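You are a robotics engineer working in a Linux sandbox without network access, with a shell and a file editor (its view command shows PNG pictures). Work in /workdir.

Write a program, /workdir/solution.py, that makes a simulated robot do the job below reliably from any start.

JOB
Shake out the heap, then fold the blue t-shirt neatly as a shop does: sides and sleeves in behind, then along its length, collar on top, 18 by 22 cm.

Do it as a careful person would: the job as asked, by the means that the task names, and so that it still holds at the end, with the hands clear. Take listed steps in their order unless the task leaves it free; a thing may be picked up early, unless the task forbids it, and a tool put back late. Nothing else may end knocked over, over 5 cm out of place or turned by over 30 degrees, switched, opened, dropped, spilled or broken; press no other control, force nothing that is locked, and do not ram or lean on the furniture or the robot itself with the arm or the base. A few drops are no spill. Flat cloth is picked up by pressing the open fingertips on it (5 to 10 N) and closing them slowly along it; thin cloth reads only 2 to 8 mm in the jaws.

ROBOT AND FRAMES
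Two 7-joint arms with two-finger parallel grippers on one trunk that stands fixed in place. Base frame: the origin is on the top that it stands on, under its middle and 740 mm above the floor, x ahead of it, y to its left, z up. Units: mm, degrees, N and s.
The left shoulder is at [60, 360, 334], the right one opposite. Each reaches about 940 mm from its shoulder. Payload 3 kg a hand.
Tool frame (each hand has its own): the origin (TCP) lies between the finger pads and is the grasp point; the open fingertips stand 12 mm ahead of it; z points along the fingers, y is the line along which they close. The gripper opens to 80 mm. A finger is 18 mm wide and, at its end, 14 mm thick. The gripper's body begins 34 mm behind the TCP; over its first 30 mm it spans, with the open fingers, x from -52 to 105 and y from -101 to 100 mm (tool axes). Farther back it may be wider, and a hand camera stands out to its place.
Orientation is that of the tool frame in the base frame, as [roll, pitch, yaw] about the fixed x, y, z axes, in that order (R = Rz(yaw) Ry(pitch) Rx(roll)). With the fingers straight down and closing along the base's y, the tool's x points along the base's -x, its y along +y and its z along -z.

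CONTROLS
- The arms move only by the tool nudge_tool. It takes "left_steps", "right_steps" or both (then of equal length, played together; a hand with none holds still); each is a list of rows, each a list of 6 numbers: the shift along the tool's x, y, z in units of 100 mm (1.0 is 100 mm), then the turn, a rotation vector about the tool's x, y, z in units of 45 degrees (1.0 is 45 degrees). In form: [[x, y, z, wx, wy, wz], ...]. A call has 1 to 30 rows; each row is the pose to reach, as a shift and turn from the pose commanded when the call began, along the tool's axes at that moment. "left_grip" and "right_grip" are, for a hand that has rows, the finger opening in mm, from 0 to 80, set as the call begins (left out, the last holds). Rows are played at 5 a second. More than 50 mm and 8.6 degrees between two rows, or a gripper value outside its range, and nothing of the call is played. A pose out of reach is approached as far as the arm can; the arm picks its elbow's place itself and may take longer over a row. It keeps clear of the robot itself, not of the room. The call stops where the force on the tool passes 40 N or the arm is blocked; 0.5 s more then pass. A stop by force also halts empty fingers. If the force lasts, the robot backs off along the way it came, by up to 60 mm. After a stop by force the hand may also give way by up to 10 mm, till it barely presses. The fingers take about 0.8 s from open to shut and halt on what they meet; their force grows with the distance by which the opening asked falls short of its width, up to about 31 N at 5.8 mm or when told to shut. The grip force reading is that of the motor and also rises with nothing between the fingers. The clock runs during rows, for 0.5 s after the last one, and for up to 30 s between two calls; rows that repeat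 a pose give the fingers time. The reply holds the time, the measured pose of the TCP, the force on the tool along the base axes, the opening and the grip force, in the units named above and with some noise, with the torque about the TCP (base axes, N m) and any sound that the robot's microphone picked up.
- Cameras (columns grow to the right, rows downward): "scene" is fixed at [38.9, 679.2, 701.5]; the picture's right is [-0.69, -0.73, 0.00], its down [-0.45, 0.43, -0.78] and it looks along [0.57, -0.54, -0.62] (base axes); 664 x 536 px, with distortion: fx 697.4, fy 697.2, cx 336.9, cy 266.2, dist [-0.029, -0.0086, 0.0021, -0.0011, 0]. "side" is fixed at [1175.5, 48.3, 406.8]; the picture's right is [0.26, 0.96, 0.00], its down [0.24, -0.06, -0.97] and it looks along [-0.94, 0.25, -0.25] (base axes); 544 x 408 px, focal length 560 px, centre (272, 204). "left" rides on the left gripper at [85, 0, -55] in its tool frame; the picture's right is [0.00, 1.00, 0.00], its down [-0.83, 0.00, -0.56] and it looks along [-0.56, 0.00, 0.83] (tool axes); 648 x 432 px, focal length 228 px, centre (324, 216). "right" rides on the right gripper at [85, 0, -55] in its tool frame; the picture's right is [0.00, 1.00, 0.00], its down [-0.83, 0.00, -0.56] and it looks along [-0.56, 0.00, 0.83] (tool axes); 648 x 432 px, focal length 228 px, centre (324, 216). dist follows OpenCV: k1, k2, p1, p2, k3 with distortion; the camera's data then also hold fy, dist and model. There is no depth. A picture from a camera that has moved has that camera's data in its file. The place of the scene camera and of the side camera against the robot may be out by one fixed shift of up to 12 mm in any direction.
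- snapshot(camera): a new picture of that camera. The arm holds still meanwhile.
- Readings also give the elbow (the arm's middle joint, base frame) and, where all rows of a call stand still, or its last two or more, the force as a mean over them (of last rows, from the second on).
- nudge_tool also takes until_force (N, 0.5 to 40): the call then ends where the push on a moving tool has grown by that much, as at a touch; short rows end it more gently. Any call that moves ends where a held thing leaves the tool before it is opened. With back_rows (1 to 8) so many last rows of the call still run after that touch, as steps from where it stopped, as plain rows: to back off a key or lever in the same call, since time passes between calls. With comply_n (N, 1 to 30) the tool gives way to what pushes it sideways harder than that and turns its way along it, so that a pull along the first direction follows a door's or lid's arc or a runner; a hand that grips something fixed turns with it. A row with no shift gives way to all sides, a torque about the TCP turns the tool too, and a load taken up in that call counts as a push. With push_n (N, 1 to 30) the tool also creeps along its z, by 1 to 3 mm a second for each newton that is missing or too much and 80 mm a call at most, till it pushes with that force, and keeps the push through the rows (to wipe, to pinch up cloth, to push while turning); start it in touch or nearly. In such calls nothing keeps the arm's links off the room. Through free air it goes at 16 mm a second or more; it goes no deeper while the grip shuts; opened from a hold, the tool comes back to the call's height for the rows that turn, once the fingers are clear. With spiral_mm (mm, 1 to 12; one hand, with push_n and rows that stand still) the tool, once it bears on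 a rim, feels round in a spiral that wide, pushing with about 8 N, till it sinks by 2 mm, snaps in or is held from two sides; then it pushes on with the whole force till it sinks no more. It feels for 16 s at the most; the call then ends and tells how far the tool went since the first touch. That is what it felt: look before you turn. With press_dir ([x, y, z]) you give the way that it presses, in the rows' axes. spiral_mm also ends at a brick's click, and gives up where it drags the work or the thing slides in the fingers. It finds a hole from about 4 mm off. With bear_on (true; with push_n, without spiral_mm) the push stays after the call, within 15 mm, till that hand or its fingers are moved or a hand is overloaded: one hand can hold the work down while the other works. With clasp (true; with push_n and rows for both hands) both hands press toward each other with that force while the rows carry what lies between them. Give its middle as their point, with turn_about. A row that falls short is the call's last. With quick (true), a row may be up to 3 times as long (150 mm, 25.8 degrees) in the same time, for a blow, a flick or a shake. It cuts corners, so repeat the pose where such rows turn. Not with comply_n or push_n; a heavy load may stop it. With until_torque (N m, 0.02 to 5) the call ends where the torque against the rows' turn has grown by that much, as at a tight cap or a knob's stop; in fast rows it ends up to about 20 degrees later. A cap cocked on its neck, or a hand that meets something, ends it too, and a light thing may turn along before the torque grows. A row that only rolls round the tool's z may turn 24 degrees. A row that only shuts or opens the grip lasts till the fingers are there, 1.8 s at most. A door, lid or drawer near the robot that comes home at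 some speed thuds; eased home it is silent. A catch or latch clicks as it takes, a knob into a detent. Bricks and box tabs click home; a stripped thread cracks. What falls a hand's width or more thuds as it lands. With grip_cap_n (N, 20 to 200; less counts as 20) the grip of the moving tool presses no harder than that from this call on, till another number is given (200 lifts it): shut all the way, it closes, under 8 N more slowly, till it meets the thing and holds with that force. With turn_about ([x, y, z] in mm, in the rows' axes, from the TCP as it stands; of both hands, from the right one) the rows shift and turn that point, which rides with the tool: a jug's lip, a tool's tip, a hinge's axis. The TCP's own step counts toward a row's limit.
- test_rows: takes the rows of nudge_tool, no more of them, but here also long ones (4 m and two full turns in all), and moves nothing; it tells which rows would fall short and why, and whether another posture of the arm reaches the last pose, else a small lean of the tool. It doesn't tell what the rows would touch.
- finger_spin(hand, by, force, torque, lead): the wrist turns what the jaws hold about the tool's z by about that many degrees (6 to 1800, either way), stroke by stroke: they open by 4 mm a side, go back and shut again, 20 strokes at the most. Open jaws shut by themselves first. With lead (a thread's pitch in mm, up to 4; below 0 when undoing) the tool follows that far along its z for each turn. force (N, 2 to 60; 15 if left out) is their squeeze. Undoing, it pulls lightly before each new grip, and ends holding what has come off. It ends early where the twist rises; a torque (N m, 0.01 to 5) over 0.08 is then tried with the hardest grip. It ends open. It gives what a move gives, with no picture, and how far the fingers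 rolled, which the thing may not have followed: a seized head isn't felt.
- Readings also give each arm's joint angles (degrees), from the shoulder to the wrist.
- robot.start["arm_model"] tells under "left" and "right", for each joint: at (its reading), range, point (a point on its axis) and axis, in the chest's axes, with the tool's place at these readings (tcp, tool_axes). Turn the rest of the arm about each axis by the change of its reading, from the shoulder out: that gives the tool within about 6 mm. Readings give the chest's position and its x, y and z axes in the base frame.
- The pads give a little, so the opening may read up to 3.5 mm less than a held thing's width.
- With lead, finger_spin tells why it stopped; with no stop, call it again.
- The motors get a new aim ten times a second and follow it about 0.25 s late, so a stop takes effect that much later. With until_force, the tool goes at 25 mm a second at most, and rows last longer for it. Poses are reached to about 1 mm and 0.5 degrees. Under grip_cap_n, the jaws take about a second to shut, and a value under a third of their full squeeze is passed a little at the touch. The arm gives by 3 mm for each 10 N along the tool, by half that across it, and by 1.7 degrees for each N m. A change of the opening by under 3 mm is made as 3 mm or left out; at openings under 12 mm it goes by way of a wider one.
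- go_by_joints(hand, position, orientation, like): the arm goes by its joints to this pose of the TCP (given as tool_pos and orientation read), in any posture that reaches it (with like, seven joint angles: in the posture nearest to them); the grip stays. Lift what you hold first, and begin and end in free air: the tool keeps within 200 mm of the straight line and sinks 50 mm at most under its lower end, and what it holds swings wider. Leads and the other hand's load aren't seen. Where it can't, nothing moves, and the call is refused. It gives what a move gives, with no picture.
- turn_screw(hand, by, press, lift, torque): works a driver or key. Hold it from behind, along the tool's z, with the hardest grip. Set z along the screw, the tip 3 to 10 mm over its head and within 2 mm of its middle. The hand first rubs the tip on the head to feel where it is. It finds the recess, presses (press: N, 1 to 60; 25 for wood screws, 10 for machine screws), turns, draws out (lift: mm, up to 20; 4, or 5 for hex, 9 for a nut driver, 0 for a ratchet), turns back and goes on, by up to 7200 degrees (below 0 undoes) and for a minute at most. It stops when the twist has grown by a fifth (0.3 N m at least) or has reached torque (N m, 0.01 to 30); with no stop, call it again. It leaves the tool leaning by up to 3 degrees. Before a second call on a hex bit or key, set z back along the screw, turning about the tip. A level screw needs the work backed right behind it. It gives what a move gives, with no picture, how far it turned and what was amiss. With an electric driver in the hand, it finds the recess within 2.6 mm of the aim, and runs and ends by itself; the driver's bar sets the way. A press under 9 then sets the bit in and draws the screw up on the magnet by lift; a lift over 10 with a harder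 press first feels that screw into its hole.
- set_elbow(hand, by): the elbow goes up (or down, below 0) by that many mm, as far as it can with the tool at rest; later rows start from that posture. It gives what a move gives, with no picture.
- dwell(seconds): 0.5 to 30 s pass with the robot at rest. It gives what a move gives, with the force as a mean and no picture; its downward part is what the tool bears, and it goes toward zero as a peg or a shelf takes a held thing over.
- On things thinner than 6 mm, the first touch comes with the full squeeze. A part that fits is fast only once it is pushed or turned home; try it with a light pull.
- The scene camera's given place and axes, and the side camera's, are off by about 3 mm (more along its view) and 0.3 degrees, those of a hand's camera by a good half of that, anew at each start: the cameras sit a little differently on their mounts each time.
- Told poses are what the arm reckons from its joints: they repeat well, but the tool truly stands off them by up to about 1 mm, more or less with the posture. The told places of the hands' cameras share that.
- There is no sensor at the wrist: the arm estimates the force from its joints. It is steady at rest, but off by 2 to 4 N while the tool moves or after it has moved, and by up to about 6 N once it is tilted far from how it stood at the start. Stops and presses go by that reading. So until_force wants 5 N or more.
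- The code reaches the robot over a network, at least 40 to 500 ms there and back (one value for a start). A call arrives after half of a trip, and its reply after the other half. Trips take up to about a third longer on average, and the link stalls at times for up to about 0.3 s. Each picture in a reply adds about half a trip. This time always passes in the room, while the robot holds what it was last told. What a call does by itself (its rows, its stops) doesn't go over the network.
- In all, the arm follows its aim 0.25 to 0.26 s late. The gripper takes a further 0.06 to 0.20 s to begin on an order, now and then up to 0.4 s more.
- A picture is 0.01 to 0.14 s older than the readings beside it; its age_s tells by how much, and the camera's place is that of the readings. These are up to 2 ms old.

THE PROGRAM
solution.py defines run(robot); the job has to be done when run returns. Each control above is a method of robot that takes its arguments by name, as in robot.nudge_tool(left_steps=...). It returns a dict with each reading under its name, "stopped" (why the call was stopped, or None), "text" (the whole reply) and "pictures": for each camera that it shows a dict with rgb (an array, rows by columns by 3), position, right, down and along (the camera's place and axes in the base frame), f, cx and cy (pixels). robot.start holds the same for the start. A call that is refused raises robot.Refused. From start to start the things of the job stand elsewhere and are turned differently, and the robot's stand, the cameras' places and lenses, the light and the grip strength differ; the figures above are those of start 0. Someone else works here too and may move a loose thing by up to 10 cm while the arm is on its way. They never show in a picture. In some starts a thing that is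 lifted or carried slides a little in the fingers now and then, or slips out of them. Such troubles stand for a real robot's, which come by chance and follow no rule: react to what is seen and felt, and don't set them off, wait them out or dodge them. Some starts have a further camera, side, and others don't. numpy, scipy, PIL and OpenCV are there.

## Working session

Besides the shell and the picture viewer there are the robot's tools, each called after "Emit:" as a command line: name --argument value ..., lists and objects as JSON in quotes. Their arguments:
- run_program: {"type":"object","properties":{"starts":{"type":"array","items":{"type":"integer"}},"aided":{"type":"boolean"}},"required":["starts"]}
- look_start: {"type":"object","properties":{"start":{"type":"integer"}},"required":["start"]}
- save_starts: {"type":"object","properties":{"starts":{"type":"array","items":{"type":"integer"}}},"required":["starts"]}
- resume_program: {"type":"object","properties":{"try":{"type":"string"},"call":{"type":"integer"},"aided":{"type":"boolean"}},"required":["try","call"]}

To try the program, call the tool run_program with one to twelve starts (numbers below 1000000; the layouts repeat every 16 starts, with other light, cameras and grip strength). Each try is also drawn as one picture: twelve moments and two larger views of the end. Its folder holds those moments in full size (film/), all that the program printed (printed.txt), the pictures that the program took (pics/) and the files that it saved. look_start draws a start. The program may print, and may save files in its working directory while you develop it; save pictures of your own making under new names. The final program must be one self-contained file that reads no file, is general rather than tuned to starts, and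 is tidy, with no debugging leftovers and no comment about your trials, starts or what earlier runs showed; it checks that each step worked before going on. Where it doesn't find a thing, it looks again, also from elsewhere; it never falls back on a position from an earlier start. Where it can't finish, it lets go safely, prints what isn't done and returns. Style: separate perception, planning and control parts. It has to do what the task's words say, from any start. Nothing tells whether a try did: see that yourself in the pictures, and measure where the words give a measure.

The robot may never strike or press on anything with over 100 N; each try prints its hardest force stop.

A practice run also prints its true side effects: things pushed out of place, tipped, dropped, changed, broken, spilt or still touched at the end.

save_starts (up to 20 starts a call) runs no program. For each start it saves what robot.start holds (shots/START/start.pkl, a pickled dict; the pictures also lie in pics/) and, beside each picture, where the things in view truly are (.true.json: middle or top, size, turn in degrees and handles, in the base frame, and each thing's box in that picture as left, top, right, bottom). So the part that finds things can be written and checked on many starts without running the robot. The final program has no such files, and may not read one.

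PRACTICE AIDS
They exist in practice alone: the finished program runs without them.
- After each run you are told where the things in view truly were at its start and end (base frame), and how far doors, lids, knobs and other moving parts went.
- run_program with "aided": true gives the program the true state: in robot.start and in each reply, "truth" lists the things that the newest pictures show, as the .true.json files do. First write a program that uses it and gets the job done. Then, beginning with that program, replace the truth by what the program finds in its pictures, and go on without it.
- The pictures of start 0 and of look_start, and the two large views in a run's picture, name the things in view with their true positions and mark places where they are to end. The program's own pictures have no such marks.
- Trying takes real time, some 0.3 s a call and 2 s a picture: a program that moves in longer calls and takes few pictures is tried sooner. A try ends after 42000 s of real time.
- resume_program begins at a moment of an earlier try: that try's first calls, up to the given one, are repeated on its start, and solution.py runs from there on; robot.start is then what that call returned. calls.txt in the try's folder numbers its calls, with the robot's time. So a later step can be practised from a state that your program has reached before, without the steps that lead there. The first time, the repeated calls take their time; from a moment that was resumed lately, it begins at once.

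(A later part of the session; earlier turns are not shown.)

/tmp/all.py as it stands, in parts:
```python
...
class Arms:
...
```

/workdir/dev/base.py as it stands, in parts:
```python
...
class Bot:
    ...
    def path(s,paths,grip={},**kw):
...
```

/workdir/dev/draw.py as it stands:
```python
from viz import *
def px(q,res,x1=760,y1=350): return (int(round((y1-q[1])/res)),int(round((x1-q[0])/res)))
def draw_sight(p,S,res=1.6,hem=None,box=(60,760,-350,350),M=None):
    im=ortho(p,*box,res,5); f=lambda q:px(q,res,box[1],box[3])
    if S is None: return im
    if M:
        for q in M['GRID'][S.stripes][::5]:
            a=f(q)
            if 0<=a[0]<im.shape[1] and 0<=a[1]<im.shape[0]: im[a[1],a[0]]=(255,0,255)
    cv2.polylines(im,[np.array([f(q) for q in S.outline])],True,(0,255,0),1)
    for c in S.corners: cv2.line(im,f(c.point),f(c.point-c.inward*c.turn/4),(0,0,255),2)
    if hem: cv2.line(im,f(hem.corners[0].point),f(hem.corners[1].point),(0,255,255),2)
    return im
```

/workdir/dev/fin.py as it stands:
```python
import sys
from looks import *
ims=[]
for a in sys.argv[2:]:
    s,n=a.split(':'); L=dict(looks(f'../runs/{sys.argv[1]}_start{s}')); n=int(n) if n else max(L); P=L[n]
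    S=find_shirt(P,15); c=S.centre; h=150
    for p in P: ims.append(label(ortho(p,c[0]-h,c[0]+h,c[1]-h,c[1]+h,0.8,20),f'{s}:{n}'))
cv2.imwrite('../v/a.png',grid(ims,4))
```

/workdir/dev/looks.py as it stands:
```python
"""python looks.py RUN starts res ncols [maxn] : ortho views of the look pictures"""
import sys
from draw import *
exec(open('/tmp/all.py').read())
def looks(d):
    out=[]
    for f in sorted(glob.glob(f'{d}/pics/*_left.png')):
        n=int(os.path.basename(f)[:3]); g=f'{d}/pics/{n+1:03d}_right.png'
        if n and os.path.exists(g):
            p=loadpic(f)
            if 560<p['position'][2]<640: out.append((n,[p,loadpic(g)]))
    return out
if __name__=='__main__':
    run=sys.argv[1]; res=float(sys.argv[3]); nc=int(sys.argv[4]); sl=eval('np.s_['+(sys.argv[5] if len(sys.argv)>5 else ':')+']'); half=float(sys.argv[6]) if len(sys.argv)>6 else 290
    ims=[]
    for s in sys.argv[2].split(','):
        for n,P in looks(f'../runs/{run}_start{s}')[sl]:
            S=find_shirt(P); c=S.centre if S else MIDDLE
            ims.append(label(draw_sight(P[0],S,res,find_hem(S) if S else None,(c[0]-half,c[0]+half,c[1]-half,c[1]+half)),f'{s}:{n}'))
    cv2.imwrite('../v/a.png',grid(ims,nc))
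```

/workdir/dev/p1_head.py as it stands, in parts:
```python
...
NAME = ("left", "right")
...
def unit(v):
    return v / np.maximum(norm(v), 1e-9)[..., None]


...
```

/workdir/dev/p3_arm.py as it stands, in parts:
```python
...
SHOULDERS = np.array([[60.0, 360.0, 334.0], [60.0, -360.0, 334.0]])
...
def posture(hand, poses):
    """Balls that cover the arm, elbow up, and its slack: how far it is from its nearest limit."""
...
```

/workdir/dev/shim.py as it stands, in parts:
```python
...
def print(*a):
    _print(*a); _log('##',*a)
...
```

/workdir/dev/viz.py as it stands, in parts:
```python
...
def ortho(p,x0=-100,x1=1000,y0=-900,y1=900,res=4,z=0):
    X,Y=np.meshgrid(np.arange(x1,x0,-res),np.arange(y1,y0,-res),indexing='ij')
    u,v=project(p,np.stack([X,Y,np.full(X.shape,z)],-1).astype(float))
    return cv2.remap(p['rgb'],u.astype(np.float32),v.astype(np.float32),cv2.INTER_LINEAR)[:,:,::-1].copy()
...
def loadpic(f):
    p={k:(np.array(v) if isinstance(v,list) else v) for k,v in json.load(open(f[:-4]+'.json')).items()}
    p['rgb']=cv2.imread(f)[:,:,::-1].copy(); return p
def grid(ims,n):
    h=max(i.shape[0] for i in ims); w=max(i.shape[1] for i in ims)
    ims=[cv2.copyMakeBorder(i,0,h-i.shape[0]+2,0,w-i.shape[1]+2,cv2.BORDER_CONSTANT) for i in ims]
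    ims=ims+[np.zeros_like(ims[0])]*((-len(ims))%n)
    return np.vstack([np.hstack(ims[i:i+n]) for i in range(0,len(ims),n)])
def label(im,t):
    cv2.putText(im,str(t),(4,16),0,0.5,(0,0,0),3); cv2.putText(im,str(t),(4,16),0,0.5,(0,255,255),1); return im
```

```bash
cd /workdir/dev; python fin.py 010 66: 67: 77: 64:; grep -h 'STOP\|short' ../runs/010_start*/log.txt | cut -d'|' -f1 | cut -c1-520; grep END ../runs/010_start*/log.txt | cut -c1-330
```

```text
17 t24.0 w56141 l=1 r=1 push_n=8.0 lgrip=0 rgrip=0 L[325,94,15,-119,0,0] F[0,0,1] g4.2 R[340,-121,15,95,1,0] F[0,-1,1] g3.8 STOP stopped in row 1 (right hand): the force on the tool passed its limit at 54 N (the readings are from after the stop); the commanded pose is now the measured one  
## Setback: an arm fell short of its aim
## Setback: an arm fell short of its aim
86 t142.2 w57586 l=1 r=1 push_n=8.0 lgrip=0 rgrip=0 L[187,172,17,-93,-24,0] F[0,1,7] g3.0 R[138,-165,18,86,-24,0] F[1,2,0] g2.5 STOP stopped in row 1 (right hand): the force on the tool passed its limit at 58 N (the readings are from after the stop); the commanded pose is now the measured one  
17 t34.5 w56189 l=1 r=1 push_n=8.0 lgrip=0 rgrip=0 L[349,324,17,-88,-24,0] F[2,-1,5] g2.4 R[465,141,15,124,12,-1] F[-1,1,0] g3.6 STOP stopped in row 1 (left hand): the force on the tool passed its limit at 47 N (the readings are from after the stop); the commanded pose is now the measured one  
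50 t79.6 w56899 l=3 r=3 until_force=5.5 L[540,-144,560,-68,12,18] F[-1,-2,-1] g3.6 R[294,-246,560,112,0,-5] F[2,2,-1] g3.0 STOP stopped in row 3 (right hand): the force on the tool changed by as much as was asked; the commanded pose now lies on the row's line, as far along as the tool got  
../runs/010_start64/log.txt:END {'name': 'blue t-shirt', 'centre': [326.0, -95.0, 15.0], 'corners': [[195.0, -109.0, 35.0], [311.0, -222.0, 8.0], [452.0, -96.0, 21.0], [335.0, 28.0, 19.0]], 'top_z': 47.0, 'own_corners': [[268.0, -174.0, 11.0], [251.0, -131.0, 11.0], [303.0, -88.0, 11.0], [401.0, -141.0, 6.0]], 'lies_open': 0.26,
../runs/010_start66/log.txt:END {'name': 'blue t-shirt', 'centre': [431.0, 190.0, 15.0], 'corners': [[306.0, 204.0, 12.0], [417.0, 64.0, 13.0], [561.0, 189.0, 2.0], [466.0, 312.0, 2.0]], 'top_z': 49.0, 'own_corners': [[473.0, 268.0, 19.0], [520.0, 236.0, 14.0], [459.0, 172.0, 13.0], [386.0, 244.0, 18.0]], 'lies_open': 0.24, 'nec
../runs/010_start67/log.txt:END {'name': 'blue t-shirt', 'centre': [279.0, -49.0, 15.0], 'corners': [[172.0, -113.0, 12.0], [369.0, -144.0, 14.0], [378.0, 43.0, 12.0], [185.0, 40.0, 2.0]], 'top_z': 43.0, 'own_corners': [[211.0, -117.0, 17.0], [195.0, -13.0, 10.0], [277.0, 8.0, 19.0], [298.0, -145.0, 12.0]], 'lies_open': 0.26, 'n
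../runs/010_start72/log.txt:END {'name': 'blue t-shirt', 'centre': [413.0, -20.0, 10.0], 'corners': [[555.0, -146.0, 12.0], [647.0, 65.0, 5.0], [160.0, 67.0, 12.0], [257.0, -142.0, 2.0]], 'top_z': 40.0, 'own_corners': [[257.0, -142.0, 2.0], [561.0, -139.0, 8.0], [654.0, 26.0, 8.0], [168.0, 55.0, 8.0]], 'lies_open': 0.55, 'neck':
../runs/010_start73/log.txt:END {'name': 'blue t-shirt', 'centre': [298.0, -34.0, 8.0], 'corners': [[215.0, -216.0, 7.0], [381.0, -233.0, 4.0], [386.0, 193.0, 3.0], [231.0, 196.0, 10.0]], 'top_z': 37.0, 'own_corners': [[257.0, 187.0, 19.0], [343.0, 185.0, 16.0], [309.0, -116.0, 11.0], [213.0, -133.0, 26.0]], 'lies_open': 0.54, '
../runs/010_start77/log.txt:END {'name': 'blue t-shirt', 'centre': [296.0, 112.0, 16.0], 'corners': [[169.0, 147.0, 2.0], [237.0, -2.0, 24.0], [409.0, 67.0, 13.0], [314.0, 244.0, 10.0]], 'top_z': 46.0, 'own_corners': [[186.0, 172.0, 13.0], [306.0, 211.0, 11.0], [387.0, 147.0, 16.0], [256.0, 59.0, 16.0]], 'lies_open': 0.27, 'neck
```

View /workdir/v/a.png

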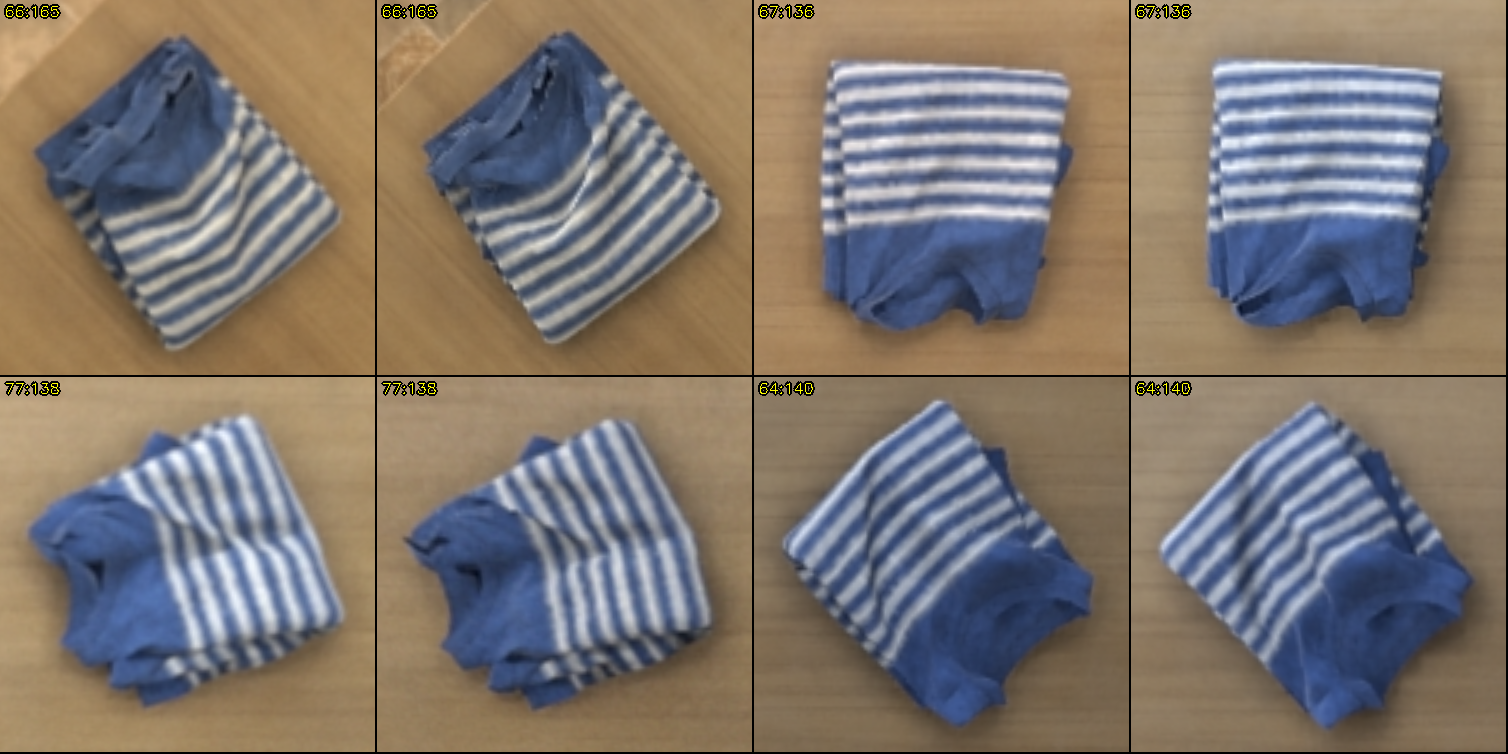

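```bash
cd /workdir/runs; f(){ cut -d'|' -f1 | sed 's/ w[0-9]* / /' | cut -c1-210; }; echo 66; sed -n '/Folding the collar/,$p' 010_start66/log.txt | f | head -34; echo 73; grep 'tests' 010_start73/log.txt | cut -c1-400; sed -n '/by its hem/,/Folding a side/p' 010_start73/log.txt | f | tail -8
```

```text
66
## Folding the collar end over
   tests l3:other_arm ok r8:joint_1 r8:joint_1 l3:other_arm ok r8:joint_1 r8:joint_1 ok ok ok
103 t137.5 l=22 r=22 lgrip=40 rgrip=40 L[163,65,152,-50,0,18] F[0,1,0] g40.0 R[252,-43,151,-50,-36,0] F[0,-1,-1] g40.3   
106 t141.6 l=6 r=6 lgrip=40 rgrip=40 L[166,67,27,-35,12,0] F[0,1,0] g40.0 R[253,-42,26,-50,-12,0] F[-1,-1,-1] g40.3   
107 t143.1 l=4 r=4 push_n=8.0 L[167,66,19,-35,12,0] F[-1,2,1] g40.0 R[252,-40,18,-50,-12,0] F[-1,-2,5] g40.0   
108 t144.9 l=1 r=1 push_n=8.0 lgrip=0 rgrip=0 L[167,66,17,-35,12,0] F[0,3,7] g2.9 R[253,-39,17,-50,-12,0] F[0,-2,8] g1.9   
109 t146.0 l=22 r=22 L[176,73,52,-41,7,8] F[0,0,-3] g2.9 R[261,-33,58,-50,-24,0] F[0,0,-1] g1.9   
## Setback: an arm fell short of its aim
110 t147.3 l=1 r=1 lgrip=32 rgrip=32 L[175,74,52,-41,7,8] F[0,0,-2] g31.7 R[261,-33,58,-50,-24,0] F[0,0,-1] g31.7   
   tests ok
112 t151.7 l=3 r=3 L[175,74,150,-41,7,8] F[-1,1,-1] g31.7 R[261,-35,150,-50,-24,0] F[-1,-1,-2] g31.7   
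   tests ok
114 t157.6 l=22 r=22 L[485,355,521,0,-18,0] F[0,1,-2] g31.7 R[446,37,453,-9,-19,0] F[-1,0,0] g31.7   
115 t158.6 l=2 r=2 L[486,356,520,0,-18,0] F[0,0,0] g31.7 R[486,55,520,0,-18,0] F[0,-2,-1] g31.7   
   tests ok
119 t161.3 l=3 r=3 L[402,278,520,0,-18,0] F[-1,-1,-1] g31.7 R[402,-22,520,0,-18,0] F[0,1,-1] g31.7   
## Folding the collar end over
   tests ok ok ok
125 t168.2 l=22 r=22 lgrip=40 rgrip=40 L[161,61,151,-51,0,18] F[1,1,0] g39.7 R[311,-37,302,76,-1,0] F[0,-1,-1] g39.7   
126 t170.5 l=8 r=8 lgrip=40 rgrip=40 L[160,62,149,-51,0,18] F[0,1,0] g39.7 R[246,-48,150,130,12,0] F[0,0,-1] g39.7   
129 t172.8 l=6 r=6 lgrip=40 rgrip=40 L[161,63,27,-35,-12,0] F[-2,0,2] g39.7 R[247,-49,28,129,12,0] F[-1,-1,0] g39.7   
130 t174.3 l=4 r=4 push_n=8.0 L[159,63,22,-35,-12,0] F[0,1,2] g39.7 R[245,-48,18,129,12,0] F[-1,-2,2] g39.7   
131 t176.7 l=1 r=1 push_n=8.0 lgrip=0 rgrip=0 L[159,64,19,-36,-12,0] F[-1,-1,8] g1.9 R[245,-48,18,129,12,0] F[1,0,6] g3.5   
132 t181.9 l=22 r=22 L[427,281,64,-51,0,0] F[-1,1,1] g1.9 R[518,176,62,130,12,0] F[-1,-1,-1] g3.2   
133 t182.8 l=1 r=1 L[433,286,42,-51,0,0] F[0,0,2] g1.9 R[525,180,42,129,12,0] F[-1,-4,-2] g3.2   
134 t183.8 l=1 r=1 lgrip=16 rgrip=16 L[433,287,42,-51,0,0] F[0,0,1] g15.7 R[525,180,42,130,12,0] F[-2,-2,0] g16.3   
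135 t185.6 l=6 r=6 lgrip=60 rgrip=60 L[488,330,41,-51,0,0] F[-1,0,-1] g59.8 R[579,225,41,114,12,0] F[-1,-2,-2] g59.5   
136 t186.9 l=3 r=3 L[488,330,150,-51,0,0] F[-2,1,-1] g59.8 R[579,224,150,114,12,0] F[-1,0,-1] g59.5   
   tests ok
138 t192.2 l=22 r=22 L[476,340,520,0,-18,0] F[0,0,-2] g59.8 R[489,64,471,15,-14,0] F[1,1,0] g59.5   
139 t193.2 l=2 r=2 L[476,338,520,0,-18,0] F[0,0,0] g59.8 R[476,38,520,0,-18,0] F[0,0,-1] g59.5   
## The folded shirt measures 173 by 199 mm
## The shirt is folded
END {'name': 'blue t-shirt', 'centre': [431.0, 190.0, 15.0], 'corners': [[306.0, 204.0, 12.0], [417.0, 64.0, 13.0], [561.0, 189.0, 2.0], [466.0, 312.0, 2.0]], 'top_z': 49.0, 'own_corners': [[473.0, 268.0, 19.0]
73
   tests ok
   tests ok
   tests ok ok ok
   tests ok
   tests ok ok ok ok ok ok ok ok ok ok ok ok ok ok ok
   tests r1:other_arm ok
   tests ok ok ok
   tests ok
   tests ok ok ok
   tests ok
52 t90.1 l=8 r=8 quick=True L[453,-250,490,-90,12,18] F[-3,-1,2] g3.6 R[176,-250,491,90,0,0] F[0,1,0] g2.7   
53 t94.2 l=17 r=17 L[452,166,27,-90,0,0] F[-1,-2,1] g3.6 R[176,165,26,90,0,0] F[1,-1,0] g2.7   
54 t96.0 l=1 r=1 lgrip=32 rgrip=32 L[452,166,28,-90,0,0] F[0,-2,2] g31.7 R[176,165,26,90,0,0] F[0,-1,0] g31.7   
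55 t97.4 l=3 r=3 L[452,166,150,-90,0,0] F[-1,0,2] g31.7 R[177,165,150,90,0,0] F[0,0,0] g31.7   
   tests r1:other_arm ok
58 t103.1 l=22 r=22 L[361,189,497,0,-14,0] F[-1,-2,3] g31.7 R[360,-249,498,0,-13,0] F[-2,1,0] g31.7   
59 t104.3 l=2 r=2 L[364,111,520,0,-18,0] F[0,-2,2] g31.7 R[364,-190,520,0,-18,0] F[-1,1,0] g31.7   
## Folding a side in
```

```bash
cd /workdir/dev; python looks.py 010 72 1.6 4 1:; sed -n '/by its hem/,/Not flat/p' ../runs/010_start72/log.txt | grep -v tests | sed 's/ w[0-9]* / /' | cut -c1-250 | head -14
```

```text
## Shaking the shirt out by its hem
50 t57.4 l=11 r=11 lgrip=40 rgrip=40 L[232,71,150,22,0,0] F[0,0,3] g39.8 R[331,-180,149,22,-12,0] F[0,0,0] g40.3   | [[220,74,2],[328,-193,2],[607,-172,2],[434,242,2]] [449,-1,1] 0.65 34.0
53 t59.6 l=5 r=5 lgrip=40 rgrip=40 L[232,71,27,22,0,0] F[1,0,1] g39.8 R[332,-178,27,22,0,0] F[-1,0,2] g40.3   | [[220,74,2],[328,-193,2],[607,-172,2],[434,242,2]] [449,-1,1] 0.65 34.0
54 t61.1 l=4 r=4 push_n=8.0 L[232,71,20,22,0,0] F[2,0,2] g39.8 R[332,-179,23,22,0,0] F[0,0,2] g40.3   | [[220,74,2],[328,-191,2],[607,-172,2],[434,242,2]] [449,-1,1] 0.65 34.0
55 t66.8 l=1 r=1 push_n=8.0 lgrip=0 rgrip=0 L[232,71,18,22,0,0] F[1,1,8] g2.7 R[332,-179,16,22,0,0] F[-2,0,8] g3.8   | [[222,67,1],[326,-182,1],[607,-172,2],[434,243,2]] [449,-1,1] 0.65 34.0
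56 t70.2 l=14 r=14 L[165,46,558,22,0,0] F[0,-2,1] g2.7 R[266,-204,558,22,0,0] F[-1,1,-1] g3.6   | [[154,42,541],[256,-212,537],[251,-206,223],[156,46,220]] [246,-80,153] 0.16 556.0
57 t71.1 l=1 r=1 L[163,47,560,22,0,0] F[2,-2,1] g2.7 R[270,-208,560,23,0,0] F[-3,2,-1] g3.8   | [[153,43,544],[260,-215,540],[264,-225,225],[158,55,221]] [248,-82,156] 0.17 559.0
58 t73.4 l=8 r=8 quick=True L[163,48,490,22,0,0] F[2,-2,2] g2.7 R[270,-208,490,23,0,0] F[0,2,2] g3.8   | [[153,44,473],[260,-215,470],[269,-229,151],[151,56,149]] [241,-86,79] 0.16 489.0
59 t77.6 l=17 r=17 L[546,206,27,22,0,0] F[2,-3,1] g2.7 R[654,-51,28,22,0,0] F[-2,2,1] g3.8   | [[535,203,10],[642,-58,6],[396,-190,20],[269,97,18]] [274,-68,3] 0.8 32.0
60 t78.8 l=1 r=1 lgrip=32 rgrip=32 L[546,207,27,22,0,0] F[2,-2,2] g31.6 R[654,-51,28,22,0,0] F[-2,0,1] g31.8   | [[528,205,20],[639,-59,8],[396,-190,20],[269,97,18]] [274,-68,3] 0.81 32.0
61 t80.1 l=3 r=3 L[546,207,150,22,0,0] F[0,0,1] g31.6 R[653,-52,150,22,0,0] F[0,0,1] g31.8   | [[527,205,21],[640,-59,11],[396,-190,20],[269,97,18]] [274,-68,3] 0.81 32.0
63 t82.9 l=10 r=10 L[460,151,520,0,-18,0] F[2,0,-1] g31.6 R[461,-151,520,0,-18,0] F[-2,1,0] g31.8   | [[527,205,21],[640,-59,11],[396,-190,20],[269,97,18]] [274,-68,3] 0.81 32.0
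## Not flat yet: wrong length, shoulders not spread
## Shaking the shirt out by its hem
```

View /workdir/v/a.png

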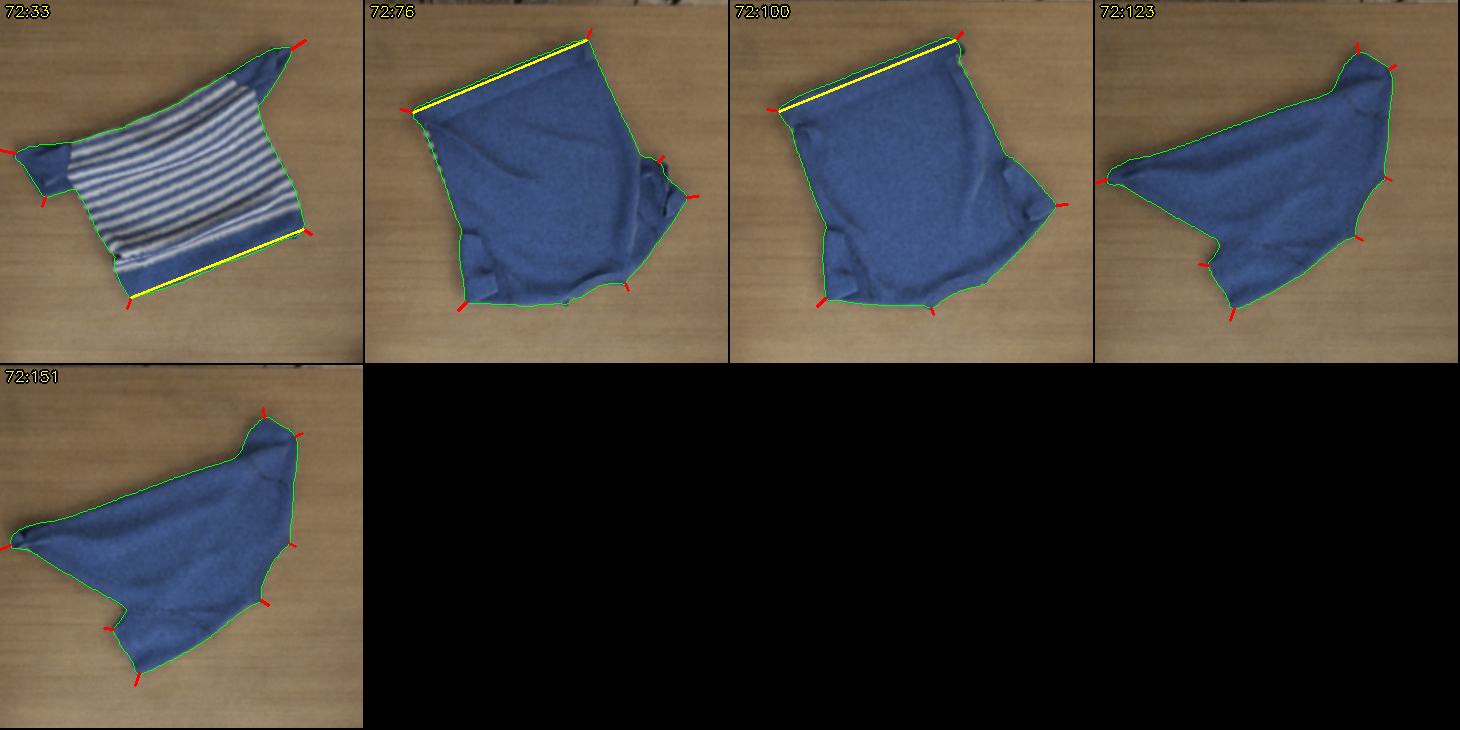

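```bash
cd /workdir/runs; for s in 64 66 67 72 73 77; do echo $s; sed -n '/by its hem/,/Folding a side\|two corners/p' 010_start$s/log.txt | grep -A1 quick | grep -v '^--' | sed 's/ w[0-9]* / /; s/F\[[-0-9,]*\] //g' | cut -c1-250; done; python - <<'E'
import cv2,glob,sys
sys.path.insert(0,'/workdir/dev'); from viz import *
ims=[]
for n in ('076','100','033'):
    for h in ('left',):
        p=loadpic(f'010_start72/pics/{n}_{h}.png'); ims.append(label(ortho(p,130,700,-290,290,1.15,5),n))
cv2.imwrite('../v/a.png',grid(ims,3))
E
ls 010_start72/film
```

```text
64
59 t91.9 l=8 r=8 quick=True L[466,245,490,44,0,0] g2.6 R[657,46,490,204,-24,0] g3.2   | [[647,33,474],[460,246,472],[445,253,151],[675,22,186]] [616,127,104] 0.16 506.0
60 t96.4 l=18 r=18 L[167,-43,26,24,-24,0] g2.6 R[358,-243,28,204,0,0] g3.2   | [[345,-258,18],[156,-43,10],[345,192,1],[572,-69,1]] [561,112,2] 0.9 39.0
66
52 t75.2 l=8 r=8 quick=True L[108,65,490,-134,0,0] g3.8 R[308,-127,491,46,0,0] g3.8   | [[109,69,470],[317,-119,477],[330,-157,158],[116,68,182]] [176,-48,93] 0.17 494.0
53 t80.4 l=21 r=21 L[396,365,28,-134,0,0] g3.8 R[596,173,27,46,0,0] g3.8   | [[397,370,7],[605,182,14],[412,-65,1],[193,175,7]] [208,-7,2] 0.89 36.0
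67
56 t68.3 l=8 r=8 quick=True L[622,95,490,-1,12,0] g4.4 R[618,-182,489,-1,0,0] g3.5   | [[623,-184,473],[615,101,469],[619,118,167],[621,-196,187]] [641,-59,109] 0.17 496.0
57 t72.5 l=17 r=17 L[208,103,26,-1,-12,0] g4.4 R[204,-174,26,-1,-36,0] g3.5   | [[199,-175,10],[193,110,9],[492,105,1],[474,-198,1]] [586,-65,2] 0.87 34.0
72
58 t73.4 l=8 r=8 quick=True L[163,48,490,22,0,0] g2.7 R[270,-208,490,23,0,0] g3.8   | [[153,44,473],[260,-215,470],[269,-229,151],[151,56,149]] [241,-86,79] 0.16 489.0
59 t77.6 l=17 r=17 L[546,206,27,22,0,0] g2.7 R[654,-51,28,22,0,0] g3.8   | [[535,203,10],[642,-58,6],[396,-190,20],[269,97,18]] [274,-68,3] 0.8 32.0
77 t104.5 l=8 r=8 quick=True L[164,48,491,23,0,0] g4.1 R[269,-208,491,22,0,0] g4.6   | [[145,43,492],[250,-213,493],[265,-229,152],[128,68,164]] [213,-69,92] 0.15 501.0
78 t108.5 l=17 r=17 L[547,206,27,22,0,0] g4.1 R[650,-48,25,23,-1,0] g4.6   | [[528,201,28],[631,-54,26],[379,-186,16],[263,108,17]] [261,-62,6] 0.82 36.0
73
52 t90.1 l=8 r=8 quick=True L[453,-250,490,-90,12,18] g3.6 R[176,-250,491,90,0,0] g2.7   | [[176,-246,475],[455,-245,483],[486,-248,167],[158,-236,203]] [301,-289,106] 0.16 502.0
53 t94.2 l=17 r=17 L[452,166,27,-90,0,0] g3.6 R[176,165,26,90,0,0] g2.7   | [[176,169,10],[453,173,20],[488,-131,1],[153,-119,10]] [299,-238,2] 0.9 39.0
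77
52 t82.9 l=8 r=8 quick=True L[529,-148,490,-68,12,18] g3.6 R[306,-240,489,112,0,-5] g3.0   | [[294,-223,476],[530,-138,466],[563,-117,160],[292,-238,183]] [428,-223,96] 0.16 499.0
53 t87.6 l=18 r=18 L[368,235,28,-67,0,0] g3.6 R[148,144,27,113,0,0] g3.0   | [[135,162,14],[363,247,4],[507,-17,1],[248,-135,6]] [409,-183,2] 0.86 38.0
00_0s.png
01_21s.png
02_37s.png
03_54s.png
04_67s.png
05_84s.png
06_97s.png
07_114s.png
08_130s.png
09_154s.png
10_174s.png
11_205s.png
```

View /workdir/v/a.png

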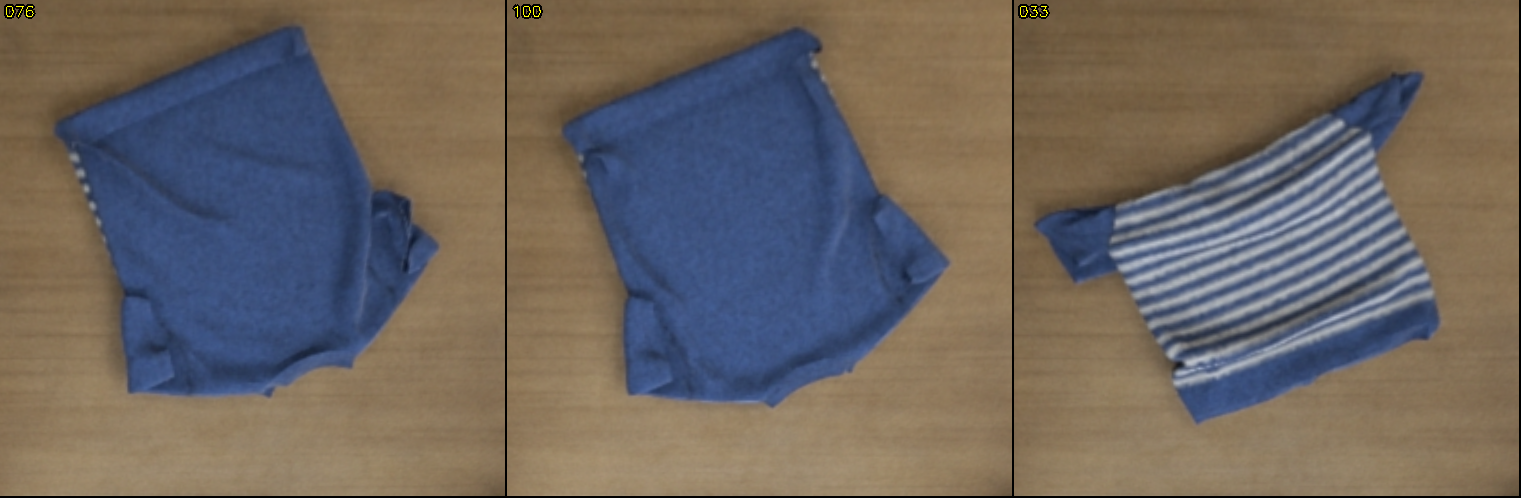

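View /workdir/runs/010_start72/film.png

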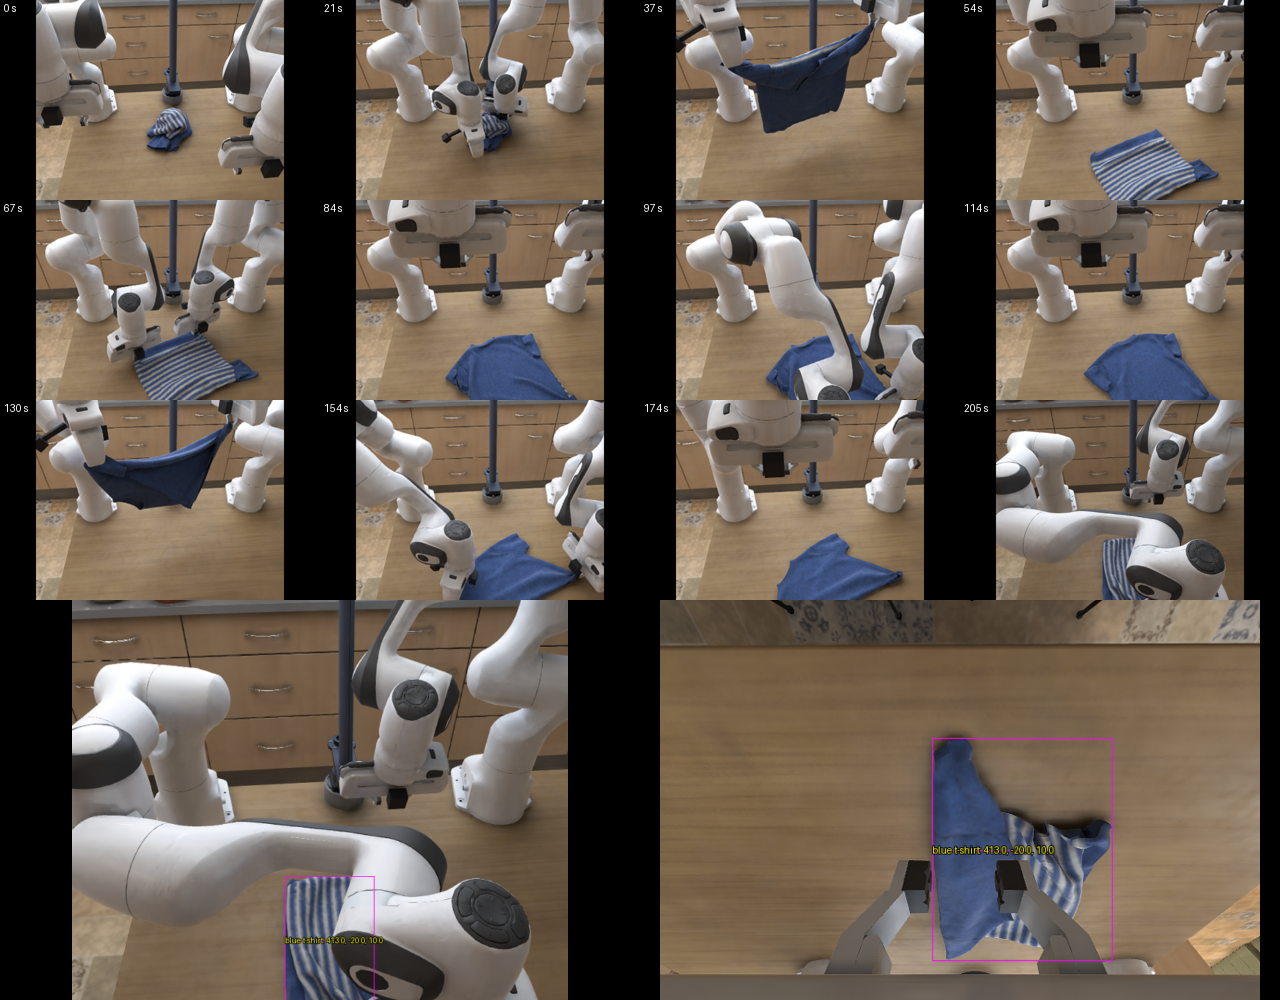

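```bash
cd /workdir/dev; cat > r10.py <<'E'
import pickle,sys,numpy as np
sys.path.insert(0,'/tmp'); import all as A
np.set_printoptions(suppress=True,linewidth=200)
def load(run,s): return pickle.load(open(f'../runs/{run}_start{s}/rec.pkl','rb'))
def stance(r):
    a=A.Arms.__new__(A.Arms); a.readings=r; return a.stance()
def swivel(r,h):
    S=A.SHOULDERS[h]; st=stance(r)[h]; balls,_=A.posture(h,st); W=balls[4]; E=np.array(r[A.NAME[h]+'_elbow']); line=A.unit(W-S)
    rise=A.unit(A.UP-line[2]*line); side=np.cross(line,rise); d=E-S
    return np.degrees(np.arctan2(d@side,d@rise))
if __name__=='__main__':
    R=load('010',66); print(R[108][2]['text'][:300]); print({k:v for k,v in R[108][2].items() if not k.startswith(('left','right','text','truth'))})
    for s in (66,72,73,77,64,67):
        R=load('010',s); print(s)
        for h in (0,1):
            print('  ',' '.join(f"{i+1}:{swivel(r,h):.0f}" for i,(n,k,r) in enumerate(R) if n=='nudge_tool' and 'push_n' not in k and len(k.get('left_steps',k.get('right_steps')))>6))
    R=load('010',73); print([ (i+1,r['text'][:160]) for i,(n,k,r) in enumerate(R) if n=='test_rows'][-3:]); print(len(R))
E
python r10.py; tail -12 ../runs/010_start73/log.txt | cut -c1-200
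```

```text
clock: 146.0
left_tool_pos: [175.5, 73.1, 52.1]
left_orientation: [172.2, 6.8, 138.6]
left_ft_force: [-0.2, -0.3, -2.8]
left_ft_torque: [0.04, -0.05, 0.07]
left_finger_gap: 2.9
left_gripper_force: 25.1
left_joint angles: [-15.0, 26.1, 69.4, 162.4, -87.4, 33.2, 95.3]
left_elbow: [239.0, 327.9, 605.1]
{'stopped': None, 'clock': 146.0, 'chest position': [-0.1, -0.1, 333.9], 'chest axes': [[1.0, 0.0, 0.0], [0.0, 1.0, 0.0], [0.0, 0.0, 1.0]], 'stops so far': '1, the hardest at 54 N'}
66
   2:3 12:1 18:-2 19:-10 20:-10 21:6 25:-7 43:2 50:-24 52:-24 53:-41 57:-15 63:8 69:10 73:-17 79:-7 85:10 89:-25 103:1 109:-29 114:-46 125:-8 126:-8 132:-16 138:-20
   2:-2 12:-1 18:-15 19:-26 20:-25 21:4 25:-3 43:8 50:-23 52:-23 53:26 57:-4 63:1 69:11 73:-2 79:13 85:18 89:-3 103:-8 109:20 114:-17 125:34 126:43 132:54 138:25
72
   2:1 12:9 15:9 18:-13 19:-18 20:-18 21:11 25:-5 50:1 56:9 58:9 59:7 63:-2 69:4 75:12 77:11 78:5 82:-2 88:4 94:14 96:14 97:-2 101:3 107:0 126:1 132:12 139:20 141:14 142:0
   2:-4 12:-2 15:1 18:1 19:14 20:13 21:-11 25:4 50:5 56:11 58:13 59:-14 63:4 69:-12 75:13 77:14 78:-15 82:5 88:9 94:31 96:31 97:-26 101:18 107:18 126:19 132:60 139:56 141:57 142:92
73
   2:4 12:7 18:14 19:3 20:3 21:0 25:3 43:6 50:-16 52:-13 53:-8 58:31 65:-2 71:-11 75:34 81:18 87:15 91:-29
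   2:-2 12:-0 18:-14 19:-1 20:-2 21:-1 25:-2 43:7 50:-5 52:-5 53:18 58:-10 65:3 71:4 75:-16 81:-18 87:13 91:-22
77
   2:9 6:4 12:1 18:39 19:27 20:27 21:-16 25:12 43:23 49:-28 52:-22 53:-13 57:50 64:26 70:28 74:47 80:42 86:43 90:44 96:12 97:12 102:-15 108:-44 114:-32
   2:1 6:4 12:11 18:-15 19:-3 20:-3 21:0 25:-1 43:4 49:-19 52:-18 53:22 57:-19 64:14 70:13 74:-26 80:-17 86:-16 90:27 96:17 97:17 102:-9 108:-26 114:-17
64
   2:1 6:-1 12:-1 15:10 18:17 20:17 21:-3 25:4 50:19 57:14 59:13 60:-29 64:-47 71:-35 77:-20 81:9 87:-23 93:-20 97:2 103:-5 109:-17 115:6
   2:2 6:2 12:14 15:20 18:-12 20:1 21:0 25:-0 50:9 57:-13 59:-10 60:-3 64:-5 71:-11 77:8 81:-5 87:-5 93:5 97:-3 103:10 109:1 115:-0
67
   2:3 12:0 18:21 19:22 20:22 21:-5 25:6 48:16 54:-5 56:-3 57:-9 61:3 67:-8 74:-15 78:5 79:5 85:-16 91:-19 95:4 101:-19 107:-5 113:-27
   2:-3 12:2 18:-11 19:1 20:1 21:0 25:-0 48:-1 54:-0 56:0 57:-1 61:1 67:1 74:4 78:-9 79:-4 85:1 91:4 95:-1 101:1 107:-1 113:4
[(97, 'every row is in reach'), (98, 'left hand would fall short: row 12, 13, 14, 15 (row 12: the arm would meet the other arm; short by 57.0 mm and 35.0 degrees; another posture of the arm reaches '), (99, 'left hand would fall short: row 12, 13 (row 12: the arm would meet the other arm; short by 57.0 mm and 35.0 degrees; another posture of the arm reaches the last')]
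99
84 t138.7 w57526 l=5 r=5 lgrip=40 rgrip=40 L[187,168,27,-93,-24,0] F[0,-1,0] g39.9 R[137,-161,28,87,-24,0] F[0,2,-1] g40.1   | [[187,184,2],[362,180,16],[314,-120,12],[157,-114,10]] [307,-235,2] 0.71 
85 t140.2 w57550 l=4 r=4 push_n=8.0 L[187,172,18,-93,-24,0] F[1,1,1] g39.9 R[137,-164,18,86,-24,0] F[-1,2,0] g40.1   | [[188,185,1],[362,181,16],[314,-120,12],[157,-114,9]] [307,-235,2] 0.7 36.0
86 t142.2 w57586 l=1 r=1 push_n=8.0 lgrip=0 rgrip=0 L[187,172,17,-93,-24,0] F[0,1,7] g3.0 R[138,-165,18,86,-24,0] F[1,2,0] g2.5 STOP stopped in row 1 (right hand): the force on the tool passed its lim
87 t146.5 w57665 l=14 r=14 L[259,165,28,-93,-24,0] F[0,0,0] g2.9 R[255,-169,27,87,-24,0] F[1,3,-1] g2.5   | [[259,178,13],[343,185,16],[309,-116,11],[211,-136,25]] [302,-233,2] 0.53 37.0
88 t147.7 w57686 l=1 r=1 lgrip=32 rgrip=32 L[259,165,28,-93,-24,0] F[0,0,0] g31.9 R[255,-169,27,87,-24,0] F[1,3,-1] g31.5   | [[246,185,21],[343,185,16],[309,-116,11],[213,-133,27]] [302,-233,2] 0.54 
89 t149.1 w57704 l=3 r=3 L[258,166,150,-93,-24,0] F[-1,-1,1] g31.9 R[255,-168,150,87,-24,0] F[-1,2,-2] g31.5   | [[257,187,19],[343,185,16],[309,-116,11],[213,-133,26]] [302,-233,2] 0.54 37.0
   tests ok
91 t152.7 w57712 l=12 r=12 L[340,123,520,0,-18,0] F[-1,0,2] g31.9 R[341,-174,520,0,-18,0] F[-1,1,-1] g31.5   | [[257,187,19],[343,185,16],[309,-116,11],[213,-133,26]] [302,-233,2] 0.54 37.0
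## Folding the collar end over
## Not right yet: the fold is out of reach
## The shirt is not folded as asked: the fold is out of reach
END {'name': 'blue t-shirt', 'centre': [298.0, -34.0, 8.0], 'corners': [[215.0, -216.0, 7.0], [381.0, -233.0, 4.0], [386.0, 193.0, 3.0], [231.0, 196.0, 10.0]], 'top_z': 37.0, 'own_corners': [[257.0, 1
```

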